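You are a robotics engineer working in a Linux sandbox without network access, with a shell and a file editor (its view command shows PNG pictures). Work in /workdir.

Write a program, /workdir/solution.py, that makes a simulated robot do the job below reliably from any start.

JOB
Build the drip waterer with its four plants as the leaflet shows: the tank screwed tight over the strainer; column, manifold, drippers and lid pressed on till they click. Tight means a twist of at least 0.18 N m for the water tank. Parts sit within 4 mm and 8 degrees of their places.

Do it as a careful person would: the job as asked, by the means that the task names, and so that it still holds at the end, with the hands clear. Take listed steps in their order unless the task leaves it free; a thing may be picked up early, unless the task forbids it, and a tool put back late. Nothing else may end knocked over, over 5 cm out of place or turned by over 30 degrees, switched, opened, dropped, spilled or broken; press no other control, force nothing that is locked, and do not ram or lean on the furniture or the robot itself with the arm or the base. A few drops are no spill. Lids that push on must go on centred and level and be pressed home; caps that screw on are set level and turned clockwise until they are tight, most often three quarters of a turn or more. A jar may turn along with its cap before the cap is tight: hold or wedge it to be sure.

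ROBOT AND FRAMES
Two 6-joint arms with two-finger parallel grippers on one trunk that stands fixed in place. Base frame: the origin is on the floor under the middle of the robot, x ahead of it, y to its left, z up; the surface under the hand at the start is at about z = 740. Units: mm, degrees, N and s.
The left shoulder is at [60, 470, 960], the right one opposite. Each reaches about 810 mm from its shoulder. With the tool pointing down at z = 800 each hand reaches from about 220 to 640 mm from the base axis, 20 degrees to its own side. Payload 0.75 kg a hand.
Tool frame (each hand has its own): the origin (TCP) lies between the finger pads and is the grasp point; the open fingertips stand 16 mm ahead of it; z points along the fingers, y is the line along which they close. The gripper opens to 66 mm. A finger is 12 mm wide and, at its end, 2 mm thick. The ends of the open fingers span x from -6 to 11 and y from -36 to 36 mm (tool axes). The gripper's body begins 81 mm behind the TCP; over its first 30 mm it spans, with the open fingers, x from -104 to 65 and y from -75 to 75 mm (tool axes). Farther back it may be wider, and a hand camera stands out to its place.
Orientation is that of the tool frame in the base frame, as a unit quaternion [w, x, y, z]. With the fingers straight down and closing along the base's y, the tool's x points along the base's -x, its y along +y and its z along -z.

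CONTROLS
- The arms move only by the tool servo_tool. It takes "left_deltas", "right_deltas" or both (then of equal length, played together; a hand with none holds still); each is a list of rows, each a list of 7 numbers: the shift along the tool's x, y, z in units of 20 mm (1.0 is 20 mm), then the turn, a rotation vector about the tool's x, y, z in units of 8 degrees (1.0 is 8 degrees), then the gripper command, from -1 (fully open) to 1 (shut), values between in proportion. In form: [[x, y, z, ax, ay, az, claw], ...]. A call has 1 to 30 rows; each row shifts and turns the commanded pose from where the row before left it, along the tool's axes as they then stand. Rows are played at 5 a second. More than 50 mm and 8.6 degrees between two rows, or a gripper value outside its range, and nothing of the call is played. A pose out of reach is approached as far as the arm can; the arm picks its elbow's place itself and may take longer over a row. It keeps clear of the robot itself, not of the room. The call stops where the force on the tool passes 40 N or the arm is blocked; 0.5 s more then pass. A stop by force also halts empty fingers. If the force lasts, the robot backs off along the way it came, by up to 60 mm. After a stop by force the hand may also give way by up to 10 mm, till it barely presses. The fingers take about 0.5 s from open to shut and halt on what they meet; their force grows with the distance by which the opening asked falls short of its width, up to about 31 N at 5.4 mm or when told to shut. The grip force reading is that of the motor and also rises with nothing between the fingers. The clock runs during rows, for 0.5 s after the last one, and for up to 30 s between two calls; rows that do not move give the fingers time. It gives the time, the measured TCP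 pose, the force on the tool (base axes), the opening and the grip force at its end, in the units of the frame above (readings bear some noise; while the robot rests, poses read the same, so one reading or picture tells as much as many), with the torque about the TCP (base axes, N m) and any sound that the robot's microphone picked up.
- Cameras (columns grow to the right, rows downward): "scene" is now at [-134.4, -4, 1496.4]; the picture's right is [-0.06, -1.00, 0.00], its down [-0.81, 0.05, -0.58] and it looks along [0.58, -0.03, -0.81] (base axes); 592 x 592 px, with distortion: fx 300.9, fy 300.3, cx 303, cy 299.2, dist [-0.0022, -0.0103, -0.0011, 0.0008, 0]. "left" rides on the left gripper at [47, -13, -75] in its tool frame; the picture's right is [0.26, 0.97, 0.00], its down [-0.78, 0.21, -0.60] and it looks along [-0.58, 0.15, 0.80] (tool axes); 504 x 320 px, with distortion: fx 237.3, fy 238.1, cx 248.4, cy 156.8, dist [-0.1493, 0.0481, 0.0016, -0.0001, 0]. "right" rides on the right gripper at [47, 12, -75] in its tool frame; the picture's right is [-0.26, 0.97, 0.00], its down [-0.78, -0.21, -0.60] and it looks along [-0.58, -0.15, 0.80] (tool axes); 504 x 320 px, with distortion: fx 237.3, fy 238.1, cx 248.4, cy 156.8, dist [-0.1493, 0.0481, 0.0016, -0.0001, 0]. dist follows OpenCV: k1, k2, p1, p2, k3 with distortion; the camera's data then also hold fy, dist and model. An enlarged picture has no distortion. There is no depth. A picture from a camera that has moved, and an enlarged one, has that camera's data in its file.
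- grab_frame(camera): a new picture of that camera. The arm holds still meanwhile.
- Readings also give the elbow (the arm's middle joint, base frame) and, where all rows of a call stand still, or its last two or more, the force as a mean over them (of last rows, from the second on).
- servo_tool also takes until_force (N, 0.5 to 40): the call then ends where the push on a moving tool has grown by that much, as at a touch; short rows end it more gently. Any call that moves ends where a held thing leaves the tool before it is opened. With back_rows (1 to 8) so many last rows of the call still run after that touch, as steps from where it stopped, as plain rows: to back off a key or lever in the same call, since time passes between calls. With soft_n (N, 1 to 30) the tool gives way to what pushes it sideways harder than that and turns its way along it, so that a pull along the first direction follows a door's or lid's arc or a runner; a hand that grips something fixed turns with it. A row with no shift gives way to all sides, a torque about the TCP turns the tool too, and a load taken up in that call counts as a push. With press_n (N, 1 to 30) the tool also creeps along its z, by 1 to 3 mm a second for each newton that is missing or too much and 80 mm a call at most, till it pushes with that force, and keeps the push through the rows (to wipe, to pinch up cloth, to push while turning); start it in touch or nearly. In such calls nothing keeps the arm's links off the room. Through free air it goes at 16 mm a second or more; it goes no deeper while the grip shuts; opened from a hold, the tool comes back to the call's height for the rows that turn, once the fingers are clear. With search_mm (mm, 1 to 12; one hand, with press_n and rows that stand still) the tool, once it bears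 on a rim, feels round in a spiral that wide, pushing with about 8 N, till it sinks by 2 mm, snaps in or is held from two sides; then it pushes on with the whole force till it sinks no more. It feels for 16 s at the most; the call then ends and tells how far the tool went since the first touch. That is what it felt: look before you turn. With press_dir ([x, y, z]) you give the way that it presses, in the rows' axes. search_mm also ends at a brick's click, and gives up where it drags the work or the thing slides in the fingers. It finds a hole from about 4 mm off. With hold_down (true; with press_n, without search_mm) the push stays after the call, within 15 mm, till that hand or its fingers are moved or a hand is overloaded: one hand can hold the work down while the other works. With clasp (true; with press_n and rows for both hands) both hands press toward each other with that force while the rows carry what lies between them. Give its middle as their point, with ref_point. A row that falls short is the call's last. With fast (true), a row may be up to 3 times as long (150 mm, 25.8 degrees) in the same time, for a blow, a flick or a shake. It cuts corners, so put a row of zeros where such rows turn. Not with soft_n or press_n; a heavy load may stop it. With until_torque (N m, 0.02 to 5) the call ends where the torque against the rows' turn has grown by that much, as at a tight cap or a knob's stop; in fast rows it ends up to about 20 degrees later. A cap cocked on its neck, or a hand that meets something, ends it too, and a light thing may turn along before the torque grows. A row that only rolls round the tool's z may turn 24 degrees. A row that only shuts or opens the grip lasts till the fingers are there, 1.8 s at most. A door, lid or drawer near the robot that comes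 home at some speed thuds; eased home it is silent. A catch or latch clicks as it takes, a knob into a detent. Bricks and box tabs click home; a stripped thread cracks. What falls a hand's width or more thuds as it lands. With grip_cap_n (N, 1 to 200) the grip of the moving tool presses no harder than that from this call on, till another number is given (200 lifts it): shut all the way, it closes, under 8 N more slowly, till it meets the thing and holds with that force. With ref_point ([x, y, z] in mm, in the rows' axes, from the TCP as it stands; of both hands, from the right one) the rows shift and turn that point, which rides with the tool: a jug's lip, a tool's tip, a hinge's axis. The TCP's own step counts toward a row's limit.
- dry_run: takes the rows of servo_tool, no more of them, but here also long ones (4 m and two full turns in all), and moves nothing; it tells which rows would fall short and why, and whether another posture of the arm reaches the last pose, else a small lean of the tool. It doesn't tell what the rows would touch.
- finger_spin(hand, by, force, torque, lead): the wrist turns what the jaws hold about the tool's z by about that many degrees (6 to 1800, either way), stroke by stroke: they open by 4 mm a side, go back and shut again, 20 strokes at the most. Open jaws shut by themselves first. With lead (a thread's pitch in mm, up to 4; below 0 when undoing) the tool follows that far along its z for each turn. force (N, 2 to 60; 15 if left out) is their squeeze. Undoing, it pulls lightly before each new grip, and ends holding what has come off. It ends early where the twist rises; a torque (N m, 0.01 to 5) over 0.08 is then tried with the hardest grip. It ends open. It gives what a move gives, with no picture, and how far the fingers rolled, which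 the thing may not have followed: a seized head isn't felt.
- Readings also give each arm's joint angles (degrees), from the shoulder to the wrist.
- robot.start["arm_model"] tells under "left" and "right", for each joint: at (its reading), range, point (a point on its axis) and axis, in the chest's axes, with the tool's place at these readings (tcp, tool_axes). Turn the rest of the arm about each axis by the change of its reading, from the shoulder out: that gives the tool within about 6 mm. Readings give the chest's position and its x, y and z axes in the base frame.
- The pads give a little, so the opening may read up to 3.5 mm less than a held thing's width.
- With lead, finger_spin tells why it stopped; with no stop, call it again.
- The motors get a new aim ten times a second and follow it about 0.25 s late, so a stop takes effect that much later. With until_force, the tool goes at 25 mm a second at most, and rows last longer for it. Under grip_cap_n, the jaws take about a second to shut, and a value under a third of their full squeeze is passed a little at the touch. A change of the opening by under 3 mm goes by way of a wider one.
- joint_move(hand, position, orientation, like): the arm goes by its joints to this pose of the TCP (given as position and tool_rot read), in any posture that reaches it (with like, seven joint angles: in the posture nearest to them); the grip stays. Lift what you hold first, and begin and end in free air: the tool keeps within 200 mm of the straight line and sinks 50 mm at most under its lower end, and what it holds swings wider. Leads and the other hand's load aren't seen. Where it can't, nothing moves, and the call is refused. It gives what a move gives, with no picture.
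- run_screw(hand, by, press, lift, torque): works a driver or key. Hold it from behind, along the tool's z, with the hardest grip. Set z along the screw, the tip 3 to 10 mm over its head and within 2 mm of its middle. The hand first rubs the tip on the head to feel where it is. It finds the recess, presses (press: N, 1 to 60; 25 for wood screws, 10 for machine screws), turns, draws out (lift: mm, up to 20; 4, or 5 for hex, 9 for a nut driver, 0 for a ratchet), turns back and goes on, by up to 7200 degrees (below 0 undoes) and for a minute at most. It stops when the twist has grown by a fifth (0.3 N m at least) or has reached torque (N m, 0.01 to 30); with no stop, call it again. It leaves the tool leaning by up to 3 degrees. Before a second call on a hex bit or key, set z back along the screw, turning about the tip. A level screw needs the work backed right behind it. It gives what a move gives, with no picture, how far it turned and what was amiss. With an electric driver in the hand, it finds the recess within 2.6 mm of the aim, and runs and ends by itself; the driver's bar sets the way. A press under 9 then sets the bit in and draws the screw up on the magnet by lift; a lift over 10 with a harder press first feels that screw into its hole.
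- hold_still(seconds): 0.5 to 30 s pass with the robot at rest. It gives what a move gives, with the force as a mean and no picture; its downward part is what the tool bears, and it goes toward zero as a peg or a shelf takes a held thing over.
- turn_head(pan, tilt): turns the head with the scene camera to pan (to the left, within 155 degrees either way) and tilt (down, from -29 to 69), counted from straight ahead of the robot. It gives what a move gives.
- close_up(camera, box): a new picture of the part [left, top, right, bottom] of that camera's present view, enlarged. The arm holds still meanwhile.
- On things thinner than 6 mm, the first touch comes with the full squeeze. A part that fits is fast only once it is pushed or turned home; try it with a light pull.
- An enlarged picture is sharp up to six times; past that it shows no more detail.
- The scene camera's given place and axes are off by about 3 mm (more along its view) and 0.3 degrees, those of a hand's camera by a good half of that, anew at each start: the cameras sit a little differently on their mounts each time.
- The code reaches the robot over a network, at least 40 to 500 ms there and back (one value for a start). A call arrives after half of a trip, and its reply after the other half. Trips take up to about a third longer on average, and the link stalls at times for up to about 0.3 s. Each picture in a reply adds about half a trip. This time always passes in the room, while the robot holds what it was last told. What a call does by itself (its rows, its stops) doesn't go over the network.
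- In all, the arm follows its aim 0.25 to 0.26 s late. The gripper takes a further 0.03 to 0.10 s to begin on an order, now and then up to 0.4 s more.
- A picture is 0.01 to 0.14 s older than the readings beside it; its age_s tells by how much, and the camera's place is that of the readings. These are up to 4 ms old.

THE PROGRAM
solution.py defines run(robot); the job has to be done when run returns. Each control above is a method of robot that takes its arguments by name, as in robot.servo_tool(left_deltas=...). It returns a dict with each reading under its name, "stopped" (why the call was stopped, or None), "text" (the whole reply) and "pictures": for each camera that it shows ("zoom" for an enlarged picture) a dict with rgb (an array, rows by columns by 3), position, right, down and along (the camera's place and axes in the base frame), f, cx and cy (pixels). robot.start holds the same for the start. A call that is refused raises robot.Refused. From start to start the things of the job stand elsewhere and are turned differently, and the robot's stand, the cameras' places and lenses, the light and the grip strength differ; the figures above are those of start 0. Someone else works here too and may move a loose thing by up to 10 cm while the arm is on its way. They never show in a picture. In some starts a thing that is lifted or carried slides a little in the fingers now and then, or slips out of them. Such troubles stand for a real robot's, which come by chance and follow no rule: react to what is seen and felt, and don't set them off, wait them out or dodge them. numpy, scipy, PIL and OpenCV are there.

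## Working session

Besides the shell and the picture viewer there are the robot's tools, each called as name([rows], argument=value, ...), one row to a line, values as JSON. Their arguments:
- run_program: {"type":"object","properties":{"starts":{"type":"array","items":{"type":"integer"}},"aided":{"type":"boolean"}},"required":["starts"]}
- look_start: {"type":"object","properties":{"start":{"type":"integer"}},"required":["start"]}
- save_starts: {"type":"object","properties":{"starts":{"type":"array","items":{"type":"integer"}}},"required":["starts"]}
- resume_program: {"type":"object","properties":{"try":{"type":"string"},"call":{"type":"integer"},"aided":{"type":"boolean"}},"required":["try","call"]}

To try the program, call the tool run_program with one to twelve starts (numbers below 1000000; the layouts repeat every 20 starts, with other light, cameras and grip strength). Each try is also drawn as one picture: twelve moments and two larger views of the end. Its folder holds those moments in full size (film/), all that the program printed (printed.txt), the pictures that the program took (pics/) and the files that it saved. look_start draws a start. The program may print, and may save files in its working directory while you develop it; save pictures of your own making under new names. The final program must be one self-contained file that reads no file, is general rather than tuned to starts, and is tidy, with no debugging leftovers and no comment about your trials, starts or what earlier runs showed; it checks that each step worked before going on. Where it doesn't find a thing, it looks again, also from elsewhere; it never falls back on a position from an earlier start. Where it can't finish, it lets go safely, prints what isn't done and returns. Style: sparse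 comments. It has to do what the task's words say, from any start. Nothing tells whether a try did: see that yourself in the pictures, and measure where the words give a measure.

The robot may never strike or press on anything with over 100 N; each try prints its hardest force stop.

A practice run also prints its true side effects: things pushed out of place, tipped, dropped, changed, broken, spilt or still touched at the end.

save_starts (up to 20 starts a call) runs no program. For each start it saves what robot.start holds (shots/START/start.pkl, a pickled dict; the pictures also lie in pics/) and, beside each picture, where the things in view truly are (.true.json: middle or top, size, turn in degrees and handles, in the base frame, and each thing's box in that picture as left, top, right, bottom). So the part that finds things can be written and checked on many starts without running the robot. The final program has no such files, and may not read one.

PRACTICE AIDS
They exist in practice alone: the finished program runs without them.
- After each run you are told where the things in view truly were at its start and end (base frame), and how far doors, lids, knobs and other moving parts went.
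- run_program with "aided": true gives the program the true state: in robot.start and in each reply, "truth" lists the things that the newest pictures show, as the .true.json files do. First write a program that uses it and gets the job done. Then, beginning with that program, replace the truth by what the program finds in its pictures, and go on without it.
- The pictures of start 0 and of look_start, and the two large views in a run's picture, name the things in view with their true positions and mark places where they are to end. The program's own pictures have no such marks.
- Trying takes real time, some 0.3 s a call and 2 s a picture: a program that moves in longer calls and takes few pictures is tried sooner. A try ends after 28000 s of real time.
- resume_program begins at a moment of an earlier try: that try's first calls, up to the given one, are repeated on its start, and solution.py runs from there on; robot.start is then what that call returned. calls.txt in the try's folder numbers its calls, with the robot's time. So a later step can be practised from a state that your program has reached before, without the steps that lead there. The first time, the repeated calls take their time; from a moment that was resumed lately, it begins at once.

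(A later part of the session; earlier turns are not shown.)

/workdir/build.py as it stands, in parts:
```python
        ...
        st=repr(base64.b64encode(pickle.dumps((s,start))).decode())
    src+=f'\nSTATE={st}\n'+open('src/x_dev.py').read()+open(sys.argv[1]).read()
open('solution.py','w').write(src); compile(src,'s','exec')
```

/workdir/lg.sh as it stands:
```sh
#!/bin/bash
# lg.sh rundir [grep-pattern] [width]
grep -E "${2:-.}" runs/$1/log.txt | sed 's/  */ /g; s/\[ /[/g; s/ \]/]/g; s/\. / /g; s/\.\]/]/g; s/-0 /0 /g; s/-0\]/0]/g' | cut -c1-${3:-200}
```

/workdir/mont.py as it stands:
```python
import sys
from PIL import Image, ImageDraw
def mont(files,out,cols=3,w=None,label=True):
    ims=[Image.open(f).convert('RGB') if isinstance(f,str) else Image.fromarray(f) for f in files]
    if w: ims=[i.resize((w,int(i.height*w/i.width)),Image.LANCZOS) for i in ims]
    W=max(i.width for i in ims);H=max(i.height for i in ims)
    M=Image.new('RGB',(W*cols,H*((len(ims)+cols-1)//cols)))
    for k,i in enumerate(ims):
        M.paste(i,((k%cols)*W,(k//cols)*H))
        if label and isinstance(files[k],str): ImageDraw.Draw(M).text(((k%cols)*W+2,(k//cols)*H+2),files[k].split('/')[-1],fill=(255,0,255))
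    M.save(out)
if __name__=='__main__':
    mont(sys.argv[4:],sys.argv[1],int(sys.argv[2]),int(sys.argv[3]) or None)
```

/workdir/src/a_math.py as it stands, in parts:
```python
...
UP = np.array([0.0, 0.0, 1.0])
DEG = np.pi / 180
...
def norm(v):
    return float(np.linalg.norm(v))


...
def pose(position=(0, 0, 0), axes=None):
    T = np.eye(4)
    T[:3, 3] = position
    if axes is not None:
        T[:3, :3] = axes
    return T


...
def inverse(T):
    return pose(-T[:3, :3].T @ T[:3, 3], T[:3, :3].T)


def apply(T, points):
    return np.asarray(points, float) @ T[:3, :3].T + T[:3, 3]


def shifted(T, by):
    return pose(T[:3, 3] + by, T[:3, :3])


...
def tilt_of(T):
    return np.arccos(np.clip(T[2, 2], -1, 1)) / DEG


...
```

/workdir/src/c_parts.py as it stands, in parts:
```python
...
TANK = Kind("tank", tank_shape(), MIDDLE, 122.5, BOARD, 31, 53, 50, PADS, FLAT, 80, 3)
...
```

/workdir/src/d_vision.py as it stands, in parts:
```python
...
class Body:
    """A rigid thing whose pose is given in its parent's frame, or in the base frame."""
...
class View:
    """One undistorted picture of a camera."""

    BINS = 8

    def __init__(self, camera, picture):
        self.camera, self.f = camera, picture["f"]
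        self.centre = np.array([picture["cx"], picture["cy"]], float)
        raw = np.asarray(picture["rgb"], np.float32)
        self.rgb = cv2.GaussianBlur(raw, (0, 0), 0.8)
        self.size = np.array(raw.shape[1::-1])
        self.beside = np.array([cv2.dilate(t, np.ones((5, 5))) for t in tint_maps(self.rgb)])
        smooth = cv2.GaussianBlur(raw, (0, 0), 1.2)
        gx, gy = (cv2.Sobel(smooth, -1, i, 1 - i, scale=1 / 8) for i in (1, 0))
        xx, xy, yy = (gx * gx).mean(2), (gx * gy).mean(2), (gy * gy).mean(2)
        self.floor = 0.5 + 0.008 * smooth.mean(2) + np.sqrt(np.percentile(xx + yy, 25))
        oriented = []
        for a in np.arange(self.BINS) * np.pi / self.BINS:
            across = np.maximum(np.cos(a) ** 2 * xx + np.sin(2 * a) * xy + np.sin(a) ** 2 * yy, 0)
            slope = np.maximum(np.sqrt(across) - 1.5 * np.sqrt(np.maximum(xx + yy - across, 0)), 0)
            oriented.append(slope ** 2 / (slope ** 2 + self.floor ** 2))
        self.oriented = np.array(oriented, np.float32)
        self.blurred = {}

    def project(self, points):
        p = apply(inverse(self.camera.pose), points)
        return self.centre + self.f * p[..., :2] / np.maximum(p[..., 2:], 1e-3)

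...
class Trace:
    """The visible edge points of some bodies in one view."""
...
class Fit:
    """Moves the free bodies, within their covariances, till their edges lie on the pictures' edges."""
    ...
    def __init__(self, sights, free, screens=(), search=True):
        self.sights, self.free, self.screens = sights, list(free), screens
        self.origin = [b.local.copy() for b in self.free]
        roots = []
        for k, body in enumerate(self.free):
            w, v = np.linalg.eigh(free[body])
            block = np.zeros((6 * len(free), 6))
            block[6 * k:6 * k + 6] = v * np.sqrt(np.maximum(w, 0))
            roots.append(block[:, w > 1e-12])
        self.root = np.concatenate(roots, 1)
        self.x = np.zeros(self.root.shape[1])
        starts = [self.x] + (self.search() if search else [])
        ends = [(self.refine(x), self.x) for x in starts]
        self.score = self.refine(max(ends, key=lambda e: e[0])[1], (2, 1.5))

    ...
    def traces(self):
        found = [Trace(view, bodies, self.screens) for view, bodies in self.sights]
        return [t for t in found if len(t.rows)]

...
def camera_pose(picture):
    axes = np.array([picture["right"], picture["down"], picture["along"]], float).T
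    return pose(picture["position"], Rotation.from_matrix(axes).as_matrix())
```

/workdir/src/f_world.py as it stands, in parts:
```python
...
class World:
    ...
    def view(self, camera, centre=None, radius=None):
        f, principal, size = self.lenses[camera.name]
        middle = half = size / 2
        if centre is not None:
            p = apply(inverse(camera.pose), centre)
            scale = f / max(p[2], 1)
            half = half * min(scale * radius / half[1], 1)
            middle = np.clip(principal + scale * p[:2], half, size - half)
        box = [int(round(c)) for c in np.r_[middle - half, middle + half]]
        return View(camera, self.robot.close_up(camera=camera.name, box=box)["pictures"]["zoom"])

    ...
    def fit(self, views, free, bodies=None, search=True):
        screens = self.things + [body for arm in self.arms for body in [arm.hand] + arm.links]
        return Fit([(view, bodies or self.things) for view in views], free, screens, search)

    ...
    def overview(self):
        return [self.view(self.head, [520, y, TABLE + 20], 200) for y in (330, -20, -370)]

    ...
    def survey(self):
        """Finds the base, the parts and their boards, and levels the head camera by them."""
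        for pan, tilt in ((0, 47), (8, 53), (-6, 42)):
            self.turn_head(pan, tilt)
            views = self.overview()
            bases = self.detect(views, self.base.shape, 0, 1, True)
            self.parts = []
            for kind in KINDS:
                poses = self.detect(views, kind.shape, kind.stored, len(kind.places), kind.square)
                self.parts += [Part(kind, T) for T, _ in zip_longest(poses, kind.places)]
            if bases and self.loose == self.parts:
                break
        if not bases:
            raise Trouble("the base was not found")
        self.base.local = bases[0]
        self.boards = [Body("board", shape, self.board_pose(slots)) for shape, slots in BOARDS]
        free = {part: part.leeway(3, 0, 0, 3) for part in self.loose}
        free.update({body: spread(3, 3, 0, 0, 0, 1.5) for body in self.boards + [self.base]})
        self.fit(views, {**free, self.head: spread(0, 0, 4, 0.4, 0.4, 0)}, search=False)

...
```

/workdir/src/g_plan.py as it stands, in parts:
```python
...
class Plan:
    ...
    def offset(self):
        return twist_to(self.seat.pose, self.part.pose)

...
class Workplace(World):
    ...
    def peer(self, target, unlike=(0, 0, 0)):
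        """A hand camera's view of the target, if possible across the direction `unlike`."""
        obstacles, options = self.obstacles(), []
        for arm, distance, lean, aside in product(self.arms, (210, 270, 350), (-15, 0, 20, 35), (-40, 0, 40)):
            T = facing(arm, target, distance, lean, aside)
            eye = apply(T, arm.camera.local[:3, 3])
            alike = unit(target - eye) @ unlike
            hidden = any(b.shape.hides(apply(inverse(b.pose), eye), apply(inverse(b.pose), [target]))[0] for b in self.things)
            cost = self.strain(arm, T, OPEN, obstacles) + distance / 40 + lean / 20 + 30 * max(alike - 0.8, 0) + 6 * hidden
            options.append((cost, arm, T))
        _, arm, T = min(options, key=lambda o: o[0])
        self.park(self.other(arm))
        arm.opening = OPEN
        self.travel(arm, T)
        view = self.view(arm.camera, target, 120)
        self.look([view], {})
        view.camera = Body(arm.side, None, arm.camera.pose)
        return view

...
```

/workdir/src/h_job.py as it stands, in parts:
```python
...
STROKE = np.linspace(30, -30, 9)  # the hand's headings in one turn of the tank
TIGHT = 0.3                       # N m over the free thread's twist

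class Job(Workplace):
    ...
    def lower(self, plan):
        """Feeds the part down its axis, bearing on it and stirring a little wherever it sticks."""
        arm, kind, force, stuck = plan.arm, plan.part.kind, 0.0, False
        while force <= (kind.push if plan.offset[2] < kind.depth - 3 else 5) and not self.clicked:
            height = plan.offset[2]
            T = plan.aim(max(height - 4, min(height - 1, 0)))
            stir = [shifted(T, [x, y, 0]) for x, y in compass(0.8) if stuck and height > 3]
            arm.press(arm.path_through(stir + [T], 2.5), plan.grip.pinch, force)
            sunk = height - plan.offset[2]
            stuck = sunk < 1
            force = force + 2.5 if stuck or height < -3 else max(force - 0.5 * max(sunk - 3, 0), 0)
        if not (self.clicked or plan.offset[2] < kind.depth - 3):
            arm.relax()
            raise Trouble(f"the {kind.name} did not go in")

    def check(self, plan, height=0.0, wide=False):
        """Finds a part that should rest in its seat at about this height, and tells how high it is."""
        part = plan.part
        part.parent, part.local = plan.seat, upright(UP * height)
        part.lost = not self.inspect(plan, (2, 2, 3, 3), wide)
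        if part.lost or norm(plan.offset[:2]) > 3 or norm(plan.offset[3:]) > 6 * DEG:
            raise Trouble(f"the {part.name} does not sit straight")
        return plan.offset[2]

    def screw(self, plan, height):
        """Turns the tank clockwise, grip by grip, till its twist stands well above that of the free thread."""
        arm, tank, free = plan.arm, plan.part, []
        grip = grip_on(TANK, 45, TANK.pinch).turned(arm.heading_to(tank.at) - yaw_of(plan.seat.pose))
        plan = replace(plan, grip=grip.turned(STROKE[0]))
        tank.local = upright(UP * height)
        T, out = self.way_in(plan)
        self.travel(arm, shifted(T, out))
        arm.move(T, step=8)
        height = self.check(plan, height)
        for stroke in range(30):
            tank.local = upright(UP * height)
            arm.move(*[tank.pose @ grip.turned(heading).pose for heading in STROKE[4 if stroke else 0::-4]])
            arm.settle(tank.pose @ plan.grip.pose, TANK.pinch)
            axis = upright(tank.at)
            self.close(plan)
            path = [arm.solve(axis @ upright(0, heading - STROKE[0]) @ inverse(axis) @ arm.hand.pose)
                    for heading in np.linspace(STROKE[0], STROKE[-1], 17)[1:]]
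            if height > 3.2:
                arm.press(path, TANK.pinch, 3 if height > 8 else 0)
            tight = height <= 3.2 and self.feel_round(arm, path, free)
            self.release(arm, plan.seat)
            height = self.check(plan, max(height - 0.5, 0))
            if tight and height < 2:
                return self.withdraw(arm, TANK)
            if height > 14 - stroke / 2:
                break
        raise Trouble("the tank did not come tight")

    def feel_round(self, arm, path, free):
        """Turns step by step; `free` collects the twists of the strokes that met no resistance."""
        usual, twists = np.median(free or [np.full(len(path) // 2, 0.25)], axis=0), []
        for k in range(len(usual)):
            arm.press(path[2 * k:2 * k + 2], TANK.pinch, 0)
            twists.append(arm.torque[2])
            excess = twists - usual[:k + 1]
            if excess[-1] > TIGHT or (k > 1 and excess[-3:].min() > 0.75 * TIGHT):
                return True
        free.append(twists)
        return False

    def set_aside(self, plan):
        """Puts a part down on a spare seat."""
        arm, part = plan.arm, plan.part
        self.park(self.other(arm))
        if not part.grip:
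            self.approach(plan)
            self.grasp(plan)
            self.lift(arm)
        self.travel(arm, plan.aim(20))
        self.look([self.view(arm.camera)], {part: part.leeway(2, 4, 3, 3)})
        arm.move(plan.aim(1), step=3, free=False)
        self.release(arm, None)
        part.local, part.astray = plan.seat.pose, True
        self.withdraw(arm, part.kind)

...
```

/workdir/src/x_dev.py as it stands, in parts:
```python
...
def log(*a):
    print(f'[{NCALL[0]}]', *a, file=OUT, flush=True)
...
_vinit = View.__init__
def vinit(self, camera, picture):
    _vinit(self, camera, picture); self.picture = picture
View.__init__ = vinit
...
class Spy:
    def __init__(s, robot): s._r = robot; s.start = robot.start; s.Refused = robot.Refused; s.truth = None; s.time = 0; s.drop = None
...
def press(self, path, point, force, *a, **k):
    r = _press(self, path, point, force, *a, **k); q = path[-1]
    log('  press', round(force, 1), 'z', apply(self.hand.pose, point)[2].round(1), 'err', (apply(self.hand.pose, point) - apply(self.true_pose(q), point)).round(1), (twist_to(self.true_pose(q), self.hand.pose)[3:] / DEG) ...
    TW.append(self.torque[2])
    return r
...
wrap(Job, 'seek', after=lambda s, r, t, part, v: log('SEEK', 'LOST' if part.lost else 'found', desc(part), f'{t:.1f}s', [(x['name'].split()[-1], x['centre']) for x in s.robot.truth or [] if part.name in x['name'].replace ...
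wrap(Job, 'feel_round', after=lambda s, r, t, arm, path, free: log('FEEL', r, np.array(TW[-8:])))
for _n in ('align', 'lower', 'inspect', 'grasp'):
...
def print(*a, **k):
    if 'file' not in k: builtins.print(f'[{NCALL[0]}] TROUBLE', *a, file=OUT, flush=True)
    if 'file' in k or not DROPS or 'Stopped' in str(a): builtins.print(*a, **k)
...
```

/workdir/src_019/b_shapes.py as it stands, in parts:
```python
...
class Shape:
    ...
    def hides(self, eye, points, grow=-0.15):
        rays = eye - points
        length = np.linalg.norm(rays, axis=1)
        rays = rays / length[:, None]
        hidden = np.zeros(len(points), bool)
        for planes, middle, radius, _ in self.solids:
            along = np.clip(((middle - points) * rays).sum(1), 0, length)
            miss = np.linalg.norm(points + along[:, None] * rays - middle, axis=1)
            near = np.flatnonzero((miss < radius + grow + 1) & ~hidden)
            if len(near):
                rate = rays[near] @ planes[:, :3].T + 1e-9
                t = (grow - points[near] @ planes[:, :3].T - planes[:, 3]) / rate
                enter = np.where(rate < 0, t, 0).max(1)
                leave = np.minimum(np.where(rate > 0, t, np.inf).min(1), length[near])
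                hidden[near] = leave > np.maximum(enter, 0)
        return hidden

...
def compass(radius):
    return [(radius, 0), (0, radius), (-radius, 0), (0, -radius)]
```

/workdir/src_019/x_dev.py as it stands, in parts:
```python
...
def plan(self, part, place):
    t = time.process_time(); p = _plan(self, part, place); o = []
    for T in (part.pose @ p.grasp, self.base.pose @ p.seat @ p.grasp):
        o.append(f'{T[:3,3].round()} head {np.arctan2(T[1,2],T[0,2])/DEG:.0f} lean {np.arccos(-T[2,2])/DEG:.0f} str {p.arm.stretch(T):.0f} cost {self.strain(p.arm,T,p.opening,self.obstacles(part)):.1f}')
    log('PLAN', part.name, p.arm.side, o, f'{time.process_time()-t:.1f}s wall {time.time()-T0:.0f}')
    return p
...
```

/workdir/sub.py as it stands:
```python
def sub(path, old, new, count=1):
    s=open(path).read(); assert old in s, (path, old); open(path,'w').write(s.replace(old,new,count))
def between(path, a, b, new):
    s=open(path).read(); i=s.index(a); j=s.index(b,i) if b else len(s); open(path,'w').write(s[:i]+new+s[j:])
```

```bash
cd /workdir && cat lib.py | head -20; python - <<'EOF'
import pickle,glob,numpy as np
from lib import *
np.set_printoptions(suppress=True,precision=1,linewidth=200)
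for n in sorted(int(p.split('/')[1]) for p in glob.glob('shots/*/start.pkl')):
    s=pickle.load(open(f'shots/{n}/start.pkl','rb')); o=[]
    for side in ('left','right'):
        w,x,y,z=s[side+'_tool_rot']; T=pose(s[side+'_position'],Rotation.from_quat([x,y,z,w]).as_matrix())
        L=inverse(T)@camera_pose(s['pictures'][side]); o+= [L[:3,3], L[:3,2].round(2).tolist(), s['pictures'][side]['f']]
    f=sorted(glob.glob(f'runs/02[23]_start{n}/state_*.pkl'))
    if f: o+=[a['cam'][:3,3] for a in pickle.load(open(f[0],'rb'))['arms']]
    print(n,*o)
EOF
```

```text
import pickle,time,glob,sys
for _f in sorted(glob.glob('/workdir/src/[a-w]_*.py')): exec(compile(open(_f).read(),_f,'exec'))
from mont import mont
np.set_printoptions(suppress=True,linewidth=200,precision=2)
def draw(fit,k=2,gamma=.7):
    out=[]
    for t,w in fit.tally:
        im=cv2.resize((255*(t.view.rgb/255)**gamma).astype('uint8'),None,fx=k,fy=k,interpolation=cv2.INTER_CUBIC)
        for p,ww in zip(t.view.project(t.points()),w):
            cv2.circle(im,tuple(int(c) for c in np.rint(((p+.5)*k-.5)*16)),16,(0,255,0) if ww>.4 else (255,0,255),-1,cv2.LINE_AA,4)
        out.append(im)
    return out
0 [ 47.2 -12.8 -75.9] [-0.58, 0.16, 0.8] 237.3 [ 47.7  12.8 -75.7] [-0.58, -0.15, 0.8] 237.3
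1 [ 47.2 -12.7 -75.8] [-0.58, 0.15, 0.8] 237.3 [ 47.8  12.7 -75.6] [-0.58, -0.15, 0.8] 237.3
2 [ 46.7 -12.5 -75.9] [-0.58, 0.15, 0.8] 237.3 [ 47.7  12.1 -76.2] [-0.58, -0.15, 0.8] 237.3
3 [ 47.  -12.3 -75.9] [-0.58, 0.15, 0.8] 237.3 [ 46.6  12.2 -75.9] [-0.58, -0.15, 0.8] 237.3
4 [ 46.5 -12.3 -75.8] [-0.58, 0.15, 0.8] 237.3 [ 47.5  12.  -75.9] [-0.58, -0.15, 0.8] 237.3
5 [ 47.2 -12.6 -75.9] [-0.58, 0.15, 0.8] 237.3 [ 46.7  12.8 -75.7] [-0.58, -0.15, 0.8] 237.3
6 [ 46.7 -12.5 -76.2] [-0.58, 0.15, 0.8] 237.3 [ 47.1  11.8 -76. ] [-0.58, -0.15, 0.8] 237.3
7 [ 47.3 -12.7 -75.9] [-0.58, 0.15, 0.8] 237.3 [ 47.4  12.4 -75.6] [-0.58, -0.16, 0.8] 237.3
8 [ 47.5 -12.4 -76.2] [-0.57, 0.16, 0.8] 237.3 [ 47.   13.1 -75.7] [-0.58, -0.15, 0.8] 237.3
9 [ 47.1 -12.2 -76. ] [-0.58, 0.15, 0.8] 237.3 [ 46.6  12.1 -75.8] [-0.58, -0.15, 0.8] 237.3 [ 47.8 -14.2 -78.6] [ 48.5  12.4 -77.2]
10 [ 47.  -13.1 -75.9] [-0.58, 0.15, 0.8] 237.3 [ 47.7  13.2 -75.8] [-0.58, -0.15, 0.8] 237.3 [ 46.7 -11.2 -76.5] [ 47.8  13.4 -76.8]
11 [ 47.1 -12.7 -75.8] [-0.58, 0.15, 0.8] 237.3 [ 47.8  13.2 -76.1] [-0.58, -0.15, 0.8] 237.3 [ 47.9 -11.4 -75. ] [ 45.   12.3 -74.7]
12 [ 47.2 -12.8 -76.1] [-0.58, 0.15, 0.8] 237.3 [ 47.2  13.  -76. ] [-0.58, -0.15, 0.8] 237.3
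13 [ 46.9 -12.5 -75.7] [-0.58, 0.16, 0.8] 237.3 [ 47.4  12.1 -75.6] [-0.58, -0.15, 0.8] 237.3 [ 46.5 -10.3 -76.1] [ 50.2  13.9 -77.7]
14 [ 47.  -12.8 -75.4] [-0.58, 0.15, 0.8] 237.3 [ 47.4  12.  -76.1] [-0.58, -0.15, 0.8] 237.3 [ 43.8 -11.1 -74.5] [ 46.1  12.1 -76.6]
15 [ 47.  -13.  -76.1] [-0.58, 0.15, 0.8] 237.3 [ 47.8  12.9 -75.8] [-0.58, -0.15, 0.8] 237.3 [ 47.4 -12.1 -76. ] [ 47.9  13.1 -79.1]
16 [ 46.5 -12.6 -76.1] [-0.57, 0.15, 0.8] 237.3 [ 47.2  12.3 -76. ] [-0.57, -0.15, 0.8] 237.3 [ 48.6 -12.2 -79.9] [ 48.1  10.9 -76.2]
17 [ 47.3 -12.7 -75.7] [-0.58, 0.15, 0.8] 237.3 [ 47.5  12.8 -75.7] [-0.58, -0.15, 0.8] 237.3 [ 46.  -11.7 -72.9] [ 47.8  11.3 -75.3]
18 [ 47.4 -12.6 -76. ] [-0.58, 0.15, 0.8] 237.3 [ 47.1  13.2 -76. ] [-0.57, -0.15, 0.8] 237.3
19 [ 46.9 -12.2 -76.3] [-0.58, 0.15, 0.8] 237.3 [ 46.9  11.9 -75.8] [-0.58, -0.15, 0.8] 237.3
```

```bash
cd /workdir && cp -r src src_023 && python - <<'EOF'
from sub import *
sub('src/b_shapes.py','''        rays = rays / length[:, None]
        hidden''','''        rays, length = rays / length[:, None], length - 15  # the eye may lie within its housing
        hidden''')
sub('src/d_vision.py','''    def __init__(self, camera, picture):
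        self.camera, self.f = camera, picture["f"]''','''    def __init__(self, camera, picture, screens):
        self.camera, self.screens, self.f = camera, screens, picture["f"]''')
sub('src/d_vision.py','''    """One undistorted picture of a camera."""''','''    """One undistorted picture of a camera, with the robot's limbs that may screen things in it."""''')
sub('src/d_vision.py','''    def project(self, points):''','''    def freeze(self):
        """Keeps the view true when the robot moves on."""
        self.camera, *self.screens = [Body(b.name, b.shape, b.pose) for b in [self.camera] + self.screens]
        return self

    def project(self, points):''')
sub('src/d_vision.py','Trace(view, bodies, self.screens) for','Trace(view, bodies, self.screens + view.screens) for')
sub('src/d_vision.py','sights, list(free), screens','sights, list(free), list(screens)')
sub('src/f_world.py','''        return View(camera, self.robot.close_up(camera=camera.name, box=box)["pictures"]["zoom"])''','''        limbs = [body for arm in self.arms for body in [arm.hand] + arm.links]
        return View(camera, self.robot.close_up(camera=camera.name, box=box)["pictures"]["zoom"], limbs)''')
sub('src/f_world.py','''        screens = self.things + [body for arm in self.arms for body in [arm.hand] + arm.links]
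        return Fit([(view, bodies or self.things) for view in views], free, screens, search)''','''        return Fit([(view, bodies or self.things) for view in views], free, self.things, search)''')
sub('src/g_plan.py','''        view.camera = Body(arm.side, None, arm.camera.pose)
        return view''','''        return view.freeze()''')
sub('src/f_world.py','''        views = self.overview()
        for body in [self.base] + self.boards:''','''        views = [view.freeze() for view in self.overview()]
        for body in [self.base] + self.boards:''')
sub('src/x_dev.py','''def vinit(self, camera, picture):
    _vinit(self, camera, picture);''','''def vinit(self, camera, picture, *a):
    _vinit(self, camera, picture, *a);''')
sub('src/h_job.py','''            stir = [shifted(T, [x, y, 0]) for x, y in compass(0.8) if stuck and height > 3]''','''            radius = 0.8 + 0.3 * force * (height > kind.depth - 3)
            stir = [shifted(T, [x, y, 0]) for x, y in compass(radius) if stuck and height > 3]''')
sub('src/h_job.py','''        if part.lost or norm(plan.offset[:2]) > 3 or norm(plan.offset[3:]) > 6 * DEG:''','''        slack = 1.5 if self.clicked else 1
        if part.lost or norm(apply(part.local, UP * part.kind.grip)[:2]) > 3 * slack or tilt_of(part.local) > 6 * slack:''')
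between('src/h_job.py','    def feel_round','    def set_aside','''    def feel_round(self, arm, path, free, excess):
        """Turns step by step, and by short steps once the twist rises.

        `free` collects the twists read along each stroke, `excess` what was read beyond their median.
        """
        marks = np.arange(4, len(path) + 1, 4)
        usual = np.median(free or [np.full(len(marks), 0.25)], axis=0)
        done, twists = 0, {}
        while done < len(path):
            step = path[done:done + (1 if excess[-1] > 0.12 else 4 - done % 4)]
            arm.press(step[::-2][::-1], TANK.pinch, 0)
            done += len(step)
            twists[done] = arm.torque[2]
            excess.append(twists[done] - np.interp(done, marks, usual))
            if excess[-1] > 1.3 * TIGHT or min(excess[-3:]) > TIGHT:
                return True
        free.append([twists[mark] for mark in marks])
        return False

''')
sub('src/h_job.py','arm, tank, free = plan.arm, plan.part, []','arm, tank, free, excess = plan.arm, plan.part, [], [0.0]')
sub('src/h_job.py','STROKE[-1], 17)[1:]]','STROKE[-1], 33)[1:]]')
sub('src/h_job.py','arm.press(path, TANK.pinch, 3 if','arm.press(path[1::2], TANK.pinch, 3 if')
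sub('src/h_job.py','self.feel_round(arm, path, free)','self.feel_round(arm, path, free, excess)')
sub('src/h_job.py','TIGHT = 0.3      ','TIGHT = 0.26     ')
sub('src/x_dev.py',"lambda s, r, t, arm, path, free: log('FEEL', r, np.array(TW[-8:])))","lambda s, r, t, arm, path, free, ex: (log('FEEL', r, np.array(ex[NEX[0]:])), NEX.__setitem__(0, len(ex))))")
sub('src/x_dev.py',"TW = []","TW = []; NEX = [0]")
open('m9.py','w').write('')
EOF
grep -n "View(" *.py | grep -v solution | head; python build.py m9.py
```

```text
dims.py:63:    views=[View(byname[c],{**p,'rgb':cv2.imdecode(p['rgb'],1)}) for c,p in d['views']]
t1.py:5:    V=[View(cam,p['pic']) for p in pics[1:7] if p['cam']=='scene']
t1.py:21:        t=time.time(); f=Fit([(View(c,undist(p['pic'])),W)],{hand:spread(7,7,7,3,3,3)},[hand]); fits.append(f); f.sights[0][0].blurred={};f.sights[0][0].oriented=f.sights[0][0].tints=None
t4.py:15:    p=undist(st['pictures'][h]); cam=Body('c',None,inverse(T)@camera_pose(p)); v=View(cam,p)
t6.py:6:j=Job(r); j.head.local=camera_pose(pics[1]['pic']); j.overview=lambda:[View(j.head,p['pic']) for p in pics[1:4]]; j.turn_head=lambda *a:0
```

run_program(starts=[18,19,20,21,22,23])

```text
start 18: the program ran to its end; ended at 1515 s after 744 calls; force stops 0; side effects: none; picture: runs/024_start18/film.png
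truly, at the start (base frame, mm): potted jade plant middle [470.0, 353.0, 783.0], turned -95.0 degrees; potted jade plant middle [463.0, 273.0, 783.0], turned -95.0 degrees; potted jade plant middle [570.0, 344.0, 783.0], turned -95.0 degrees; potted jade plant middle [562.0, 264.0, 783.0], turned -95.0 degrees; yellow strainer middle [376.0, -417.0, 778.0], turned -103.0 degrees; square column middle [505.0, 194.0, 797.0], turned -95.0 degrees; cross manifold middle [541.0, -393.0, 768.0], turned -103.0 degrees; red dripper middle [421.0, -222.0, 772.0], turned -103.0 degrees; red dripper middle [410.0, -270.0, 772.0], turned -103.0 degrees; red dripper middle [399.0, -319.0, 772.0], turned -103.0 degrees; red dripper middle [387.0, -368.0, 772.0], turned -103.0 degrees; water tank middle [626.0, -269.0, 789.0], turned -103.0 degrees; tank lid middle [509.0, -242.0, 763.0], turned -103.0 degrees; waterer parts board middle [506.0, -344.0, 758.0], turned -103.0 degrees; waterer base middle [525.0, -15.0, 757.0], turned -90.0 degrees; waterer pot board middle [512.0, 269.0, 754.0], turned -95.0 degrees
truly, at the end (base frame, mm): potted jade plant middle [525.0, -86.0, 786.0], turned -32.0 degrees; potted jade plant middle [596.0, -17.0, 786.0], turned 164.0 degrees; potted jade plant middle [457.0, -14.0, 786.0], turned -72.0 degrees; potted jade plant middle [529.0, 53.0, 786.0], turned -101.0 degrees; yellow strainer middle [526.0, -17.0, 875.0], turned -15.0 degrees; square column middle [526.0, -17.0, 802.0], turned 177.0 degrees; cross manifold middle [526.0, -17.0, 855.0], turned -91.0 degrees; red dripper middle [456.0, -15.0, 858.0], turned -43.0 degrees; red dripper middle [525.0, -87.0, 858.0], turned -44.0 degrees; red dripper middle [528.0, 53.0,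 858.0], turned -22.0 degrees; water tank middle [526.0, -17.0, 903.0], turned -63.0 degrees; tank lid middle [526.0, -17.0, 949.0], turned -122.0 degrees; waterer parts board middle [506.0, -342.0, 758.0], turned -103.0 degrees; waterer pot board middle [512.0, 269.0, 754.0], turned -95.0 degrees
pot: the pot is not between the fingers

start 19: the program ran to its end; ended at 1198 s after 753 calls; force stops 0; side effects: none; picture: runs/024_start19/film.png
truly, at the start (base frame, mm): potted jade plant middle [475.0, 350.0, 783.0], turned -90.0 degrees; potted jade plant middle [475.0, 270.0, 783.0], turned -90.0 degrees; potted jade plant middle [575.0, 350.0, 783.0], turned -90.0 degrees; potted jade plant middle [575.0, 270.0, 783.0], turned -90.0 degrees; yellow strainer middle [423.0, -435.0, 778.0], turned -87.0 degrees; square column middle [525.0, 195.0, 797.0], turned -90.0 degrees; cross manifold middle [574.0, -368.0, 768.0], turned -87.0 degrees; red dripper middle [413.0, -235.0, 772.0], turned -87.0 degrees; red dripper middle [415.0, -285.0, 772.0], turned -87.0 degrees; red dripper middle [418.0, -335.0, 772.0], turned -87.0 degrees; red dripper middle [420.0, -385.0, 772.0], turned -87.0 degrees; water tank middle [623.0, -225.0, 789.0], turned -87.0 degrees; tank lid middle [503.0, -231.0, 763.0], turned -87.0 degrees; waterer parts board middle [528.0, -330.0, 758.0], turned -87.0 degrees; waterer base middle [525.0, -15.0, 757.0], turned -90.0 degrees; waterer pot board middle [525.0, 270.0, 754.0], turned -90.0 degrees
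truly, at the end (base frame, mm): potted jade plant middle [525.0, -84.0, 786.0], turned -30.0 degrees; potted jade plant middle [595.0, -15.0, 786.0], turned 179.0 degrees; potted jade plant middle [454.0, -14.0, 786.0], turned -114.0 degrees; potted jade plant middle [525.0, 55.0, 786.0], turned -99.0 degrees; yellow strainer middle [524.0, -14.0, 875.0], turned -97.0 degrees; square column middle [524.0, -14.0, 802.0], turned 179.0 degrees; cross manifold middle [524.0, -14.0, 855.0], turned 0.0 degrees; red dripper middle [454.0, -14.0, 858.0], turned -118.0 degrees; red dripper middle [524.0, -84.0, 858.0], turned -128.0 degrees; red dripper middle [524.0, 56.0, 858.0], turned -117.0 degrees; water tank middle [524.0, -14.0, 903.0], turned -107.0 degrees; tank lid middle [524.0, -14.0, 949.0], turned -27.0 degrees; waterer parts board middle [528.0, -330.0, 758.0], turned -87.0 degrees; waterer pot board middle [525.0, 270.0, 754.0], turned -90.0 degrees

start 20: the program ran to its end; ended at 1413 s after 740 calls; force stops 0; side effects: none; picture: runs/024_start20/film.png
truly, at the start (base frame, mm): potted jade plant middle [479.0, 347.0, 783.0], turned -89.0 degrees; potted jade plant middle [480.0, 267.0, 783.0], turned -89.0 degrees; potted jade plant middle [579.0, 348.0, 783.0], turned -89.0 degrees; potted jade plant middle [580.0, 268.0, 783.0], turned -89.0 degrees; yellow strainer middle [411.0, -424.0, 778.0], turned -84.0 degrees; square column middle [531.0, 192.0, 797.0], turned -89.0 degrees; cross manifold middle [559.0, -348.0, 768.0], turned -84.0 degrees; red dripper middle [390.0, -225.0, 772.0], turned -84.0 degrees; red dripper middle [395.0, -275.0, 772.0], turned -84.0 degrees; red dripper middle [400.0, -324.0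, 772.0], turned -84.0 degrees; red dripper middle [405.0, -374.0, 772.0], turned -84.0 degrees; water tank middle [599.0, -203.0, 789.0], turned -84.0 degrees; tank lid middle [479.0, -216.0, 763.0], turned -84.0 degrees; waterer base middle [525.0, -15.0, 757.0], turned -90.0 degrees; waterer pot board middle [530.0, 267.0, 754.0], turned -89.0 degrees; waterer parts board middle [510.0, -313.0, 758.0], turned -84.0 degrees
truly, at the end (base frame, mm): potted jade plant middle [526.0, -86.0, 786.0], turned -29.0 degrees; potted jade plant middle [595.0, -16.0, 786.0], turned 175.0 degrees; potted jade plant middle [455.0, -15.0, 786.0], turned -61.0 degrees; potted jade plant middle [525.0, 56.0, 786.0], turned -49.0 degrees; yellow strainer middle [525.0, -14.0, 875.0], turned 12.0 degrees; square column middle [525.0, -14.0, 802.0], turned 179.0 degrees; cross manifold middle [525.0, -14.0, 855.0], turned 0.0 degrees; red dripper middle [455.0, -14.0, 858.0], turned -25.0 degrees; red dripper middle [524.0, -84.0, 858.0], turned -24.0 degrees; red dripper middle [525.0, 56.0, 858.0], turned -16.0 degrees; water tank middle [525.0, -14.0, 902.0], turned -59.0 degrees; tank lid middle [525.0, -14.0, 949.0], turned -124.0 degrees; waterer parts board middle [510.0, -312.0, 758.0], turned -84.0 degrees; waterer pot board middle [530.0, 267.0, 754.0], turned -89.0 degrees
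dripper: the dripper is not home

start 21: the program ran to its end; ended at 1232 s after 672 calls; force stops 0; side effects: none; picture: runs/024_start21/film.png
truly, at the start (base frame, mm): potted jade plant middle [488.0, 349.0, 783.0], turned -93.0 degrees; potted jade plant middle [483.0, 270.0, 783.0], turned -93.0 degrees; potted jade plant middle [588.0, 344.0, 783.0], turned -93.0 degrees; potted jade plant middle [583.0, 264.0, 783.0], turned -93.0 degrees; yellow strainer middle [416.0, -451.0, 778.0], turned -90.0 degrees; square column middle [529.0, 192.0, 797.0], turned -93.0 degrees; cross manifold middle [571.0, -391.0, 768.0], turned -90.0 degrees; red dripper middle [416.0, -251.0, 772.0], turned -90.0 degrees; red dripper middle [416.0, -301.0, 772.0], turned -90.0 degrees; red dripper middle [416.0, -351.0, 772.0], turned -90.0 degrees; red dripper middle [416.0, -401.0, 772.0], turned -90.0 degrees; water tank middle [626.0, -251.0, 789.0], turned -90.0 degrees; tank lid middle [506.0, -251.0, 763.0], turned -90.0 degrees; waterer base middle [525.0, -15.0, 757.0], turned -90.0 degrees; waterer pot board middle [533.0, 267.0, 754.0], turned -93.0 degrees; waterer parts board middle [526.0, -351.0, 758.0], turned -90.0 degrees
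truly, at the end (base frame, mm): potted jade plant middle [526.0, -86.0, 786.0], turned -38.0 degrees; potted jade plant middle [595.0, -16.0, 786.0], turned -89.0 degrees; potted jade plant middle [455.0, -15.0, 786.0], turned -69.0 degrees; potted jade plant middle [527.0, 54.0, 786.0], turned -54.0 degrees; yellow strainer middle [525.0, -15.0, 875.0], turned 19.0 degrees; square column middle [525.0, -15.0, 802.0], turned 179.0 degrees; cross manifold middle [525.0, -15.0, 855.0], turned -1.0 degrees; red dripper middle [455.0, -14.0, 858.0], turned -122.0 degrees; red dripper middle [524.0, -85.0, 858.0], turned -130.0 degrees; red dripper middle [526.0, 55.0, 858.0], turned -11.0 degrees; water tank middle [525.0, -15.0, 903.0], turned -88.0 degrees; tank lid middle [525.0, -15.0, 949.0], turned -31.0 degrees; waterer parts board middle [525.0, -351.0, 758.0], turned -90.0 degrees; waterer pot board middle [533.0, 267.0, 754.0], turned -93.0 degrees

start 22: the program ran to its end; ended at 1223 s after 716 calls; force stops 0; side effects: none; picture: runs/024_start22/film.png
truly, at the start (base frame, mm): potted jade plant middle [475.0, 350.0, 783.0], turned -90.0 degrees; potted jade plant middle [475.0, 270.0, 783.0], turned -90.0 degrees; potted jade plant middle [575.0, 350.0, 783.0], turned -90.0 degrees; potted jade plant middle [575.0, 270.0, 783.0], turned -90.0 degrees; yellow strainer middle [380.0, -435.0, 778.0], turned -97.0 degrees; square column middle [525.0, 195.0, 797.0], turned -90.0 degrees; cross manifold middle [541.0, -394.0, 768.0], turned -97.0 degrees; red dripper middle [404.0, -236.0, 772.0], turned -97.0 degrees; red dripper middle [398.0, -286.0, 772.0], turned -97.0 degrees; red dripper middle [392.0, -335.0,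 772.0], turned -97.0 degrees; red dripper middle [386.0, -385.0, 772.0], turned -97.0 degrees; water tank middle [613.0, -262.0, 789.0], turned -97.0 degrees; tank lid middle [494.0, -247.0, 763.0], turned -97.0 degrees; waterer parts board middle [501.0, -349.0, 758.0], turned -97.0 degrees; waterer base middle [525.0, -15.0, 757.0], turned -90.0 degrees
truly, at the end (base frame, mm): potted jade plant middle [525.0, -85.0, 786.0], turned -35.0 degrees; potted jade plant middle [595.0, -14.0, 786.0], turned -80.0 degrees; potted jade plant middle [454.0, -15.0, 786.0], turned -63.0 degrees; potted jade plant middle [525.0, 55.0, 786.0], turned -99.0 degrees; yellow strainer middle [525.0, -14.0, 875.0], turned -133.0 degrees; square column middle [524.0, -14.0, 802.0], turned 179.0 degrees; cross manifold middle [524.0, -14.0, 855.0], turned -88.0 degrees; red dripper middle [454.0, -16.0, 858.0], turned -25.0 degrees; red dripper middle [526.0, -84.0, 858.0], turned -134.0 degrees; red dripper middle [521.0, 56.0, 858.0], turned -115.0 degrees; water tank middle [524.0, -14.0, 903.0], turned -31.0 degrees; tank lid middle [524.0, -14.0, 949.0], turned -135.0 degrees; waterer parts board middle [500.0, -349.0, 758.0], turned -97.0 degrees; waterer pot board middle [525.0, 270.0, 754.0], turned -90.0 degrees
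pot: the pot or a part beside it is not where it was

start 23: the program ran to its end; ended at 1200 s after 751 calls; force stops 0; side effects: none; picture: runs/024_start23/film.png
truly, at the start (base frame, mm): potted jade plant middle [461.0, 346.0, 783.0], turned -87.0 degrees; potted jade plant middle [465.0, 266.0, 783.0], turned -87.0 degrees; potted jade plant middle [561.0, 351.0, 783.0], turned -87.0 degrees; potted jade plant middle [565.0, 271.0, 783.0], turned -87.0 degrees; yellow strainer middle [426.0, -454.0, 778.0], turned -87.0 degrees; square column middle [519.0, 194.0, 797.0], turned -87.0 degrees; cross manifold middle [578.0, -388.0, 768.0], turned -87.0 degrees; red dripper middle [417.0, -255.0, 772.0], turned -87.0 degrees; red dripper middle [420.0, -305.0, 772.0], turned -87.0 degrees; red dripper middle [422.0, -354.0, 772.0], turned -87.0 degrees; red dripper middle [424.0, -404.0, 772.0], turned -87.0 degrees; water tank middle [627.0, -245.0, 789.0], turned -87.0 degrees; tank lid middle [507.0, -251.0, 763.0], turned -87.0 degrees; waterer parts board middle [532.0, -350.0, 758.0], turned -87.0 degrees; waterer base middle [525.0, -15.0, 757.0], turned -90.0 degrees; waterer pot board middle [515.0, 269.0, 754.0], turned -87.0 degrees
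truly, at the end (base frame, mm): potted jade plant middle [523.0, -83.0, 786.0], turned -33.0 degrees; potted jade plant middle [595.0, -14.0, 786.0], turned -78.0 degrees; potted jade plant middle [455.0, -15.0, 786.0], turned -110.0 degrees; potted jade plant middle [525.0, 55.0, 786.0], turned -97.0 degrees; yellow strainer middle [524.0, -14.0, 875.0], turned -104.0 degrees; square column middle [524.0, -14.0, 802.0], turned -180.0 degrees; cross manifold middle [524.0, -14.0, 855.0], turned -3.0 degrees; red dripper middle [454.0, -10.0, 858.0], turned -111.0 degrees; red dripper middle [520.0, -84.0, 858.0], turned -131.0 degrees; red dripper middle [528.0, 56.0, 858.0], turned -121.0 degrees; water tank middle [524.0, -14.0, 903.0], turned -87.0 degrees; tank lid middle [524.0, -14.0, 949.0], turned -21.0 degrees; waterer parts board middle [530.0, -349.0, 758.0], turned -88.0 degrees; waterer pot board middle [515.0, 269.0, 754.0], turned -87.0 degrees
```

```bash
cd /workdir; for n in 18 19 20 21 22 23; do echo "== $n"; ./lg.sh 024_start$n 'pop|TROUBLE|END|thud' 160;  ./lg.sh 024_start$n 'FEEL' 200 | tail -2; ./lg.sh 024_start$n '(INSPECT|ALIGN|LOWER) manifold' 160;  ./lg.sh 024_start$n 'INSPECT lid' 160 | tail -1; done
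```

```text
== 18
[179] TROUBLE pot: the pot is not between the fingers
[744] END wall 1395 cpu 140 t 1515.1
[668] FEEL False [-0.01 -0.05 0 0.01 -0.03 0.01 0.09 0.02]
[689] FEEL True [0.01 -0.01 0 -0.03 -0.07 0.13 0.15 0.2 0.15 0.23 0.25 0.29 0.27 0.27]
[238] INSPECT manifold [-0.4 2.6 29][-0.1 -0.8 0.6] inhand [-1.4 2.2 0.7][0.3 -0.6 -0.7] crown [0 0 0][0 0 0] t 534.0
[242] INSPECT manifold [0.2 0 14.9][0 -0.2 0.2] inhand [-1.4 2.2 0.8][0.4 -0.5 -0.8] crown [0 0 0][0 0 0] t 541.1
[242] ALIGN manifold [0.2 0 14.9][0 -0.2 0.2] inhand [-1.4 2.2 0.8][0.4 -0.5 -0.8] crown [0 0 0][0 0 0] t 541.1
[248] LOWER manifold [-0.5 0.4 -0.2][-0.1 0.1 -0.4] inhand [-1.4 2.2 0.8][0.4 -0.5 -0.8] crown [0 0 0][0 0 0] t 552.7
[254] INSPECT manifold [-0.4 -0.1 -0.3][-0.1 -0.1 0.8] inhand crown [0 0 0][0 0 0] t 558.5
[742] INSPECT lid [0.2 -0.1 -0.4][0.2 0 0] inhand crown [-0.6 -0.1 0][0 0 0.8] t 1501.7
== 19
[753] END wall 1199 cpu 114 t 1198.0
[696] FEEL False [0 -0.03 -0.01 0.02 -0.01 -0.03 0.1 0.19]
[710] FEEL True [0.25 0.21 0.2 0.25 0.29 0.33 0.31]
[245] INSPECT manifold [-1.5 -0.8 30.5][-0.2 0.3 0] inhand [0.8 0.3 -0.8][0.2 0.2 0.1] crown [0 0 0][0 0 0] t 403.1
[249] INSPECT manifold [0.5 -0.5 14][-0.1 0 -0.1] inhand [0.7 0.2 -0.7][0.3 0.3 0.1] crown [0 0 0][0 0 0] t 408.1
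[250] ALIGN manifold [-0.1 0.4 14][0.1 -0.2 -0.1] inhand [0.7 0.2 -0.7][0.3 0.3 0.1] crown [0 0 0][0 0 0] t 410.2
[257] LOWER manifold [0.1 0.3 -0.8][0 -0.1 0] inhand [0.7 0.2 -0.7][0.3 0.3 0.1] crown [0 0 0][0 0 0] t 419.7
[263] INSPECT manifold [-0.1 0.1 -0.5][-0.1 0 -0.2] inhand crown [0 0 0][0 0 0] t 424.4
[751] INSPECT lid [0.1 0.1 -0.4][0.2 0.1 0] inhand crown [-0.4 0.2 0][0 0 -0.1] t 1186.1
== 20
[307] !! servo_tool 605.8 ['heard: pop']
[312] TROUBLE dripper: the dripper is not home
[740] END wall 1331 cpu 115 t 1412.6
[670] FEEL False [0.02 0.01 0 -0.02 -0.11 0.01 0.01 0.04]
[690] FEEL True [0.1 0.22 0.21 0.27 0.32 0.22 0.32 0.28 0.55]
[217] INSPECT manifold [-0.7 -0.8 25.4][-0.5 0.3 0.9] inhand [0.7 -0.3 0.5][-0.2 0.1 -0.4] crown [0 0 0][0 0 0] t 440.5
[221] INSPECT manifold [-0.2 -0.4 15.6][0 -0.2 -0.2] inhand [0.9 0 -0.1][0.1 0 -0.4] crown [0 0 0][0 0 0] t 446.9
[221] ALIGN manifold [-0.2 -0.4 15.6][0 -0.2 -0.2] inhand [0.9 0 -0.1][0.1 0 -0.4] crown [0 0 0][0 0 0] t 446.9
[228] LOWER manifold [-0.3 0.4 -0.5][0 0 0] inhand [0.9 0 -0.1][0.1 0 -0.4] crown [0 0 0][0 0 0] t 459.0
[234] INSPECT manifold [-0.4 0.2 -0.2][-0.1 0.1 -0.1] inhand crown [0 0 0][0 0 0] t 464.6
[738] INSPECT lid [0.1 0 -0.4][0.2 -0.1 0] inhand crown [-0.4 0.2 0][0 0 -0.1] t 1399.4
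== 21
[672] END wall 1194 cpu 111 t 1231.8
[611] FEEL False [-0.06 -0.03 0.01 -0.03 -0.05 0.02 -0.05 0.04]
[625] FEEL True [-0.04 0.01 0.02 0.02 0.11 0.17 0.34]
[214] INSPECT manifold [-0.7 0.1 29][-0.4 0.2 -0.3] inhand [-0.1 0.8 0.7][0.6 0.2 0.1] crown [0 0 0][0 0 0] t 415.5
[220] INSPECT manifold [-0.1 0.3 15.3][0 0 0.1] inhand [-0.1 0.8 0.7][0.7 0.2 0.1] crown [0 0 0][0 0 0] t 424.8
[220] ALIGN manifold [-0.1 0.3 15.3][0 0 0.1] inhand [-0.1 0.8 0.7][0.7 0.2 0.1] crown [0 0 0][0 0 0] t 424.8
[226] LOWER manifold [-0.7 0.4 -0.7][-0.1 0 0.2] inhand [-0.1 0.8 0.7][0.7 0.2 0.1] crown [0 0 0][0 0 0] t 435.0
[232] INSPECT manifold [-0.4 0.1 -0.3][-0.1 -0.1 -0.4] inhand crown [0 0 0][0 0 0] t 440.2
[670] INSPECT lid [0 0 -0.3][0.1 -0.1 0] inhand crown [-0.5 0.1 0][0 0 -0.4] t 1219.1
== 22
[145] TROUBLE pot: the pot or a part beside it is not where it was
[716] END wall 1224 cpu 141 t 1223.2
[653] FEEL False [0.04 0.01 -0.01 -0.01 0.04 0.17 0.14 0.21 0.23 0.25 0.27 0.25 0.25 0.3]
[660] FEEL True [0.37]
[231] INSPECT manifold [-0.3 -0.8 26.1][-0.2 0 0.2] inhand [1.1 0.5 0.2][0.2 -0.1 0] crown [0 0 0][0 0 0] t 439.3
[236] INSPECT manifold [0.1 0.1 15.3][-0.1 0 0.1] inhand [1 0.5 0.3][0.3 -0.1 -0.1] crown [0 0 0][0 0 0] t 445.9
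[236] ALIGN manifold [0.1 0.1 15.3][-0.1 0 0.1] inhand [1 0.5 0.3][0.3 -0.1 -0.1] crown [0 0 0][0 0 0] t 445.9
[242] LOWER manifold [-0.4 0.3 -0.9][0.2 0 -0.1] inhand [1 0.5 0.3][0.3 -0.1 -0.1] crown [0 0 0][0 0 0] t 454.5
[248] INSPECT manifold [-0.1 0.2 -0.6][-0.1 0.1 1.8] inhand crown [0 0 0][0 0 0] t 459.4
[714] INSPECT lid [0 0.1 -0.3][0 0.1 0] inhand crown [-0.3 0.1 0][0 0 2] t 1211.5
== 23
[751] END wall 1230 cpu 114 t 1199.7
[698] FEEL False [-0.02 0.02 -0.04 0.02 0.01 0.05 0.21 0.25 0.25 0.29 0.32]
[706] FEEL True [0.3]
[246] INSPECT manifold [-0.5 -1.8 25.5][-0.4 0.2 0.1] inhand [0.6 -0.1 0][0.1 0.2 -0.1] crown [0 0 0][0 0 0] t 411.7
[250] INSPECT manifold [0.4 -0.9 13.2][-0.2 0.3 0.2] inhand [0.6 -0.1 0.1][0.1 0.3 -0.1] crown [0 0 0][0 0 0] t 416.4
[251] ALIGN manifold [-0.4 -0.4 12.5][-0.3 0.5 0.3] inhand [0.6 -0.1 0.1][0.1 0.3 -0.1] crown [0 0 0][0 0 0] t 418.6
[257] LOWER manifold [-0.4 0.1 -0.1][0.1 -0.2 0.2] inhand [0.6 -0.1 0.1][0.1 0.3 -0.1] crown [0 0 0][0 0 0] t 429.8
[263] INSPECT manifold [-0.3 0.1 -0.3][-0.1 0 -3.5] inhand crown [0 0 0][0 0 0] t 434.5
[749] INSPECT lid [0.2 0 -0.4][-0.1 0 0] inhand crown [-0.3 0.2 0][0 0 -3.4] t 1187.8
```

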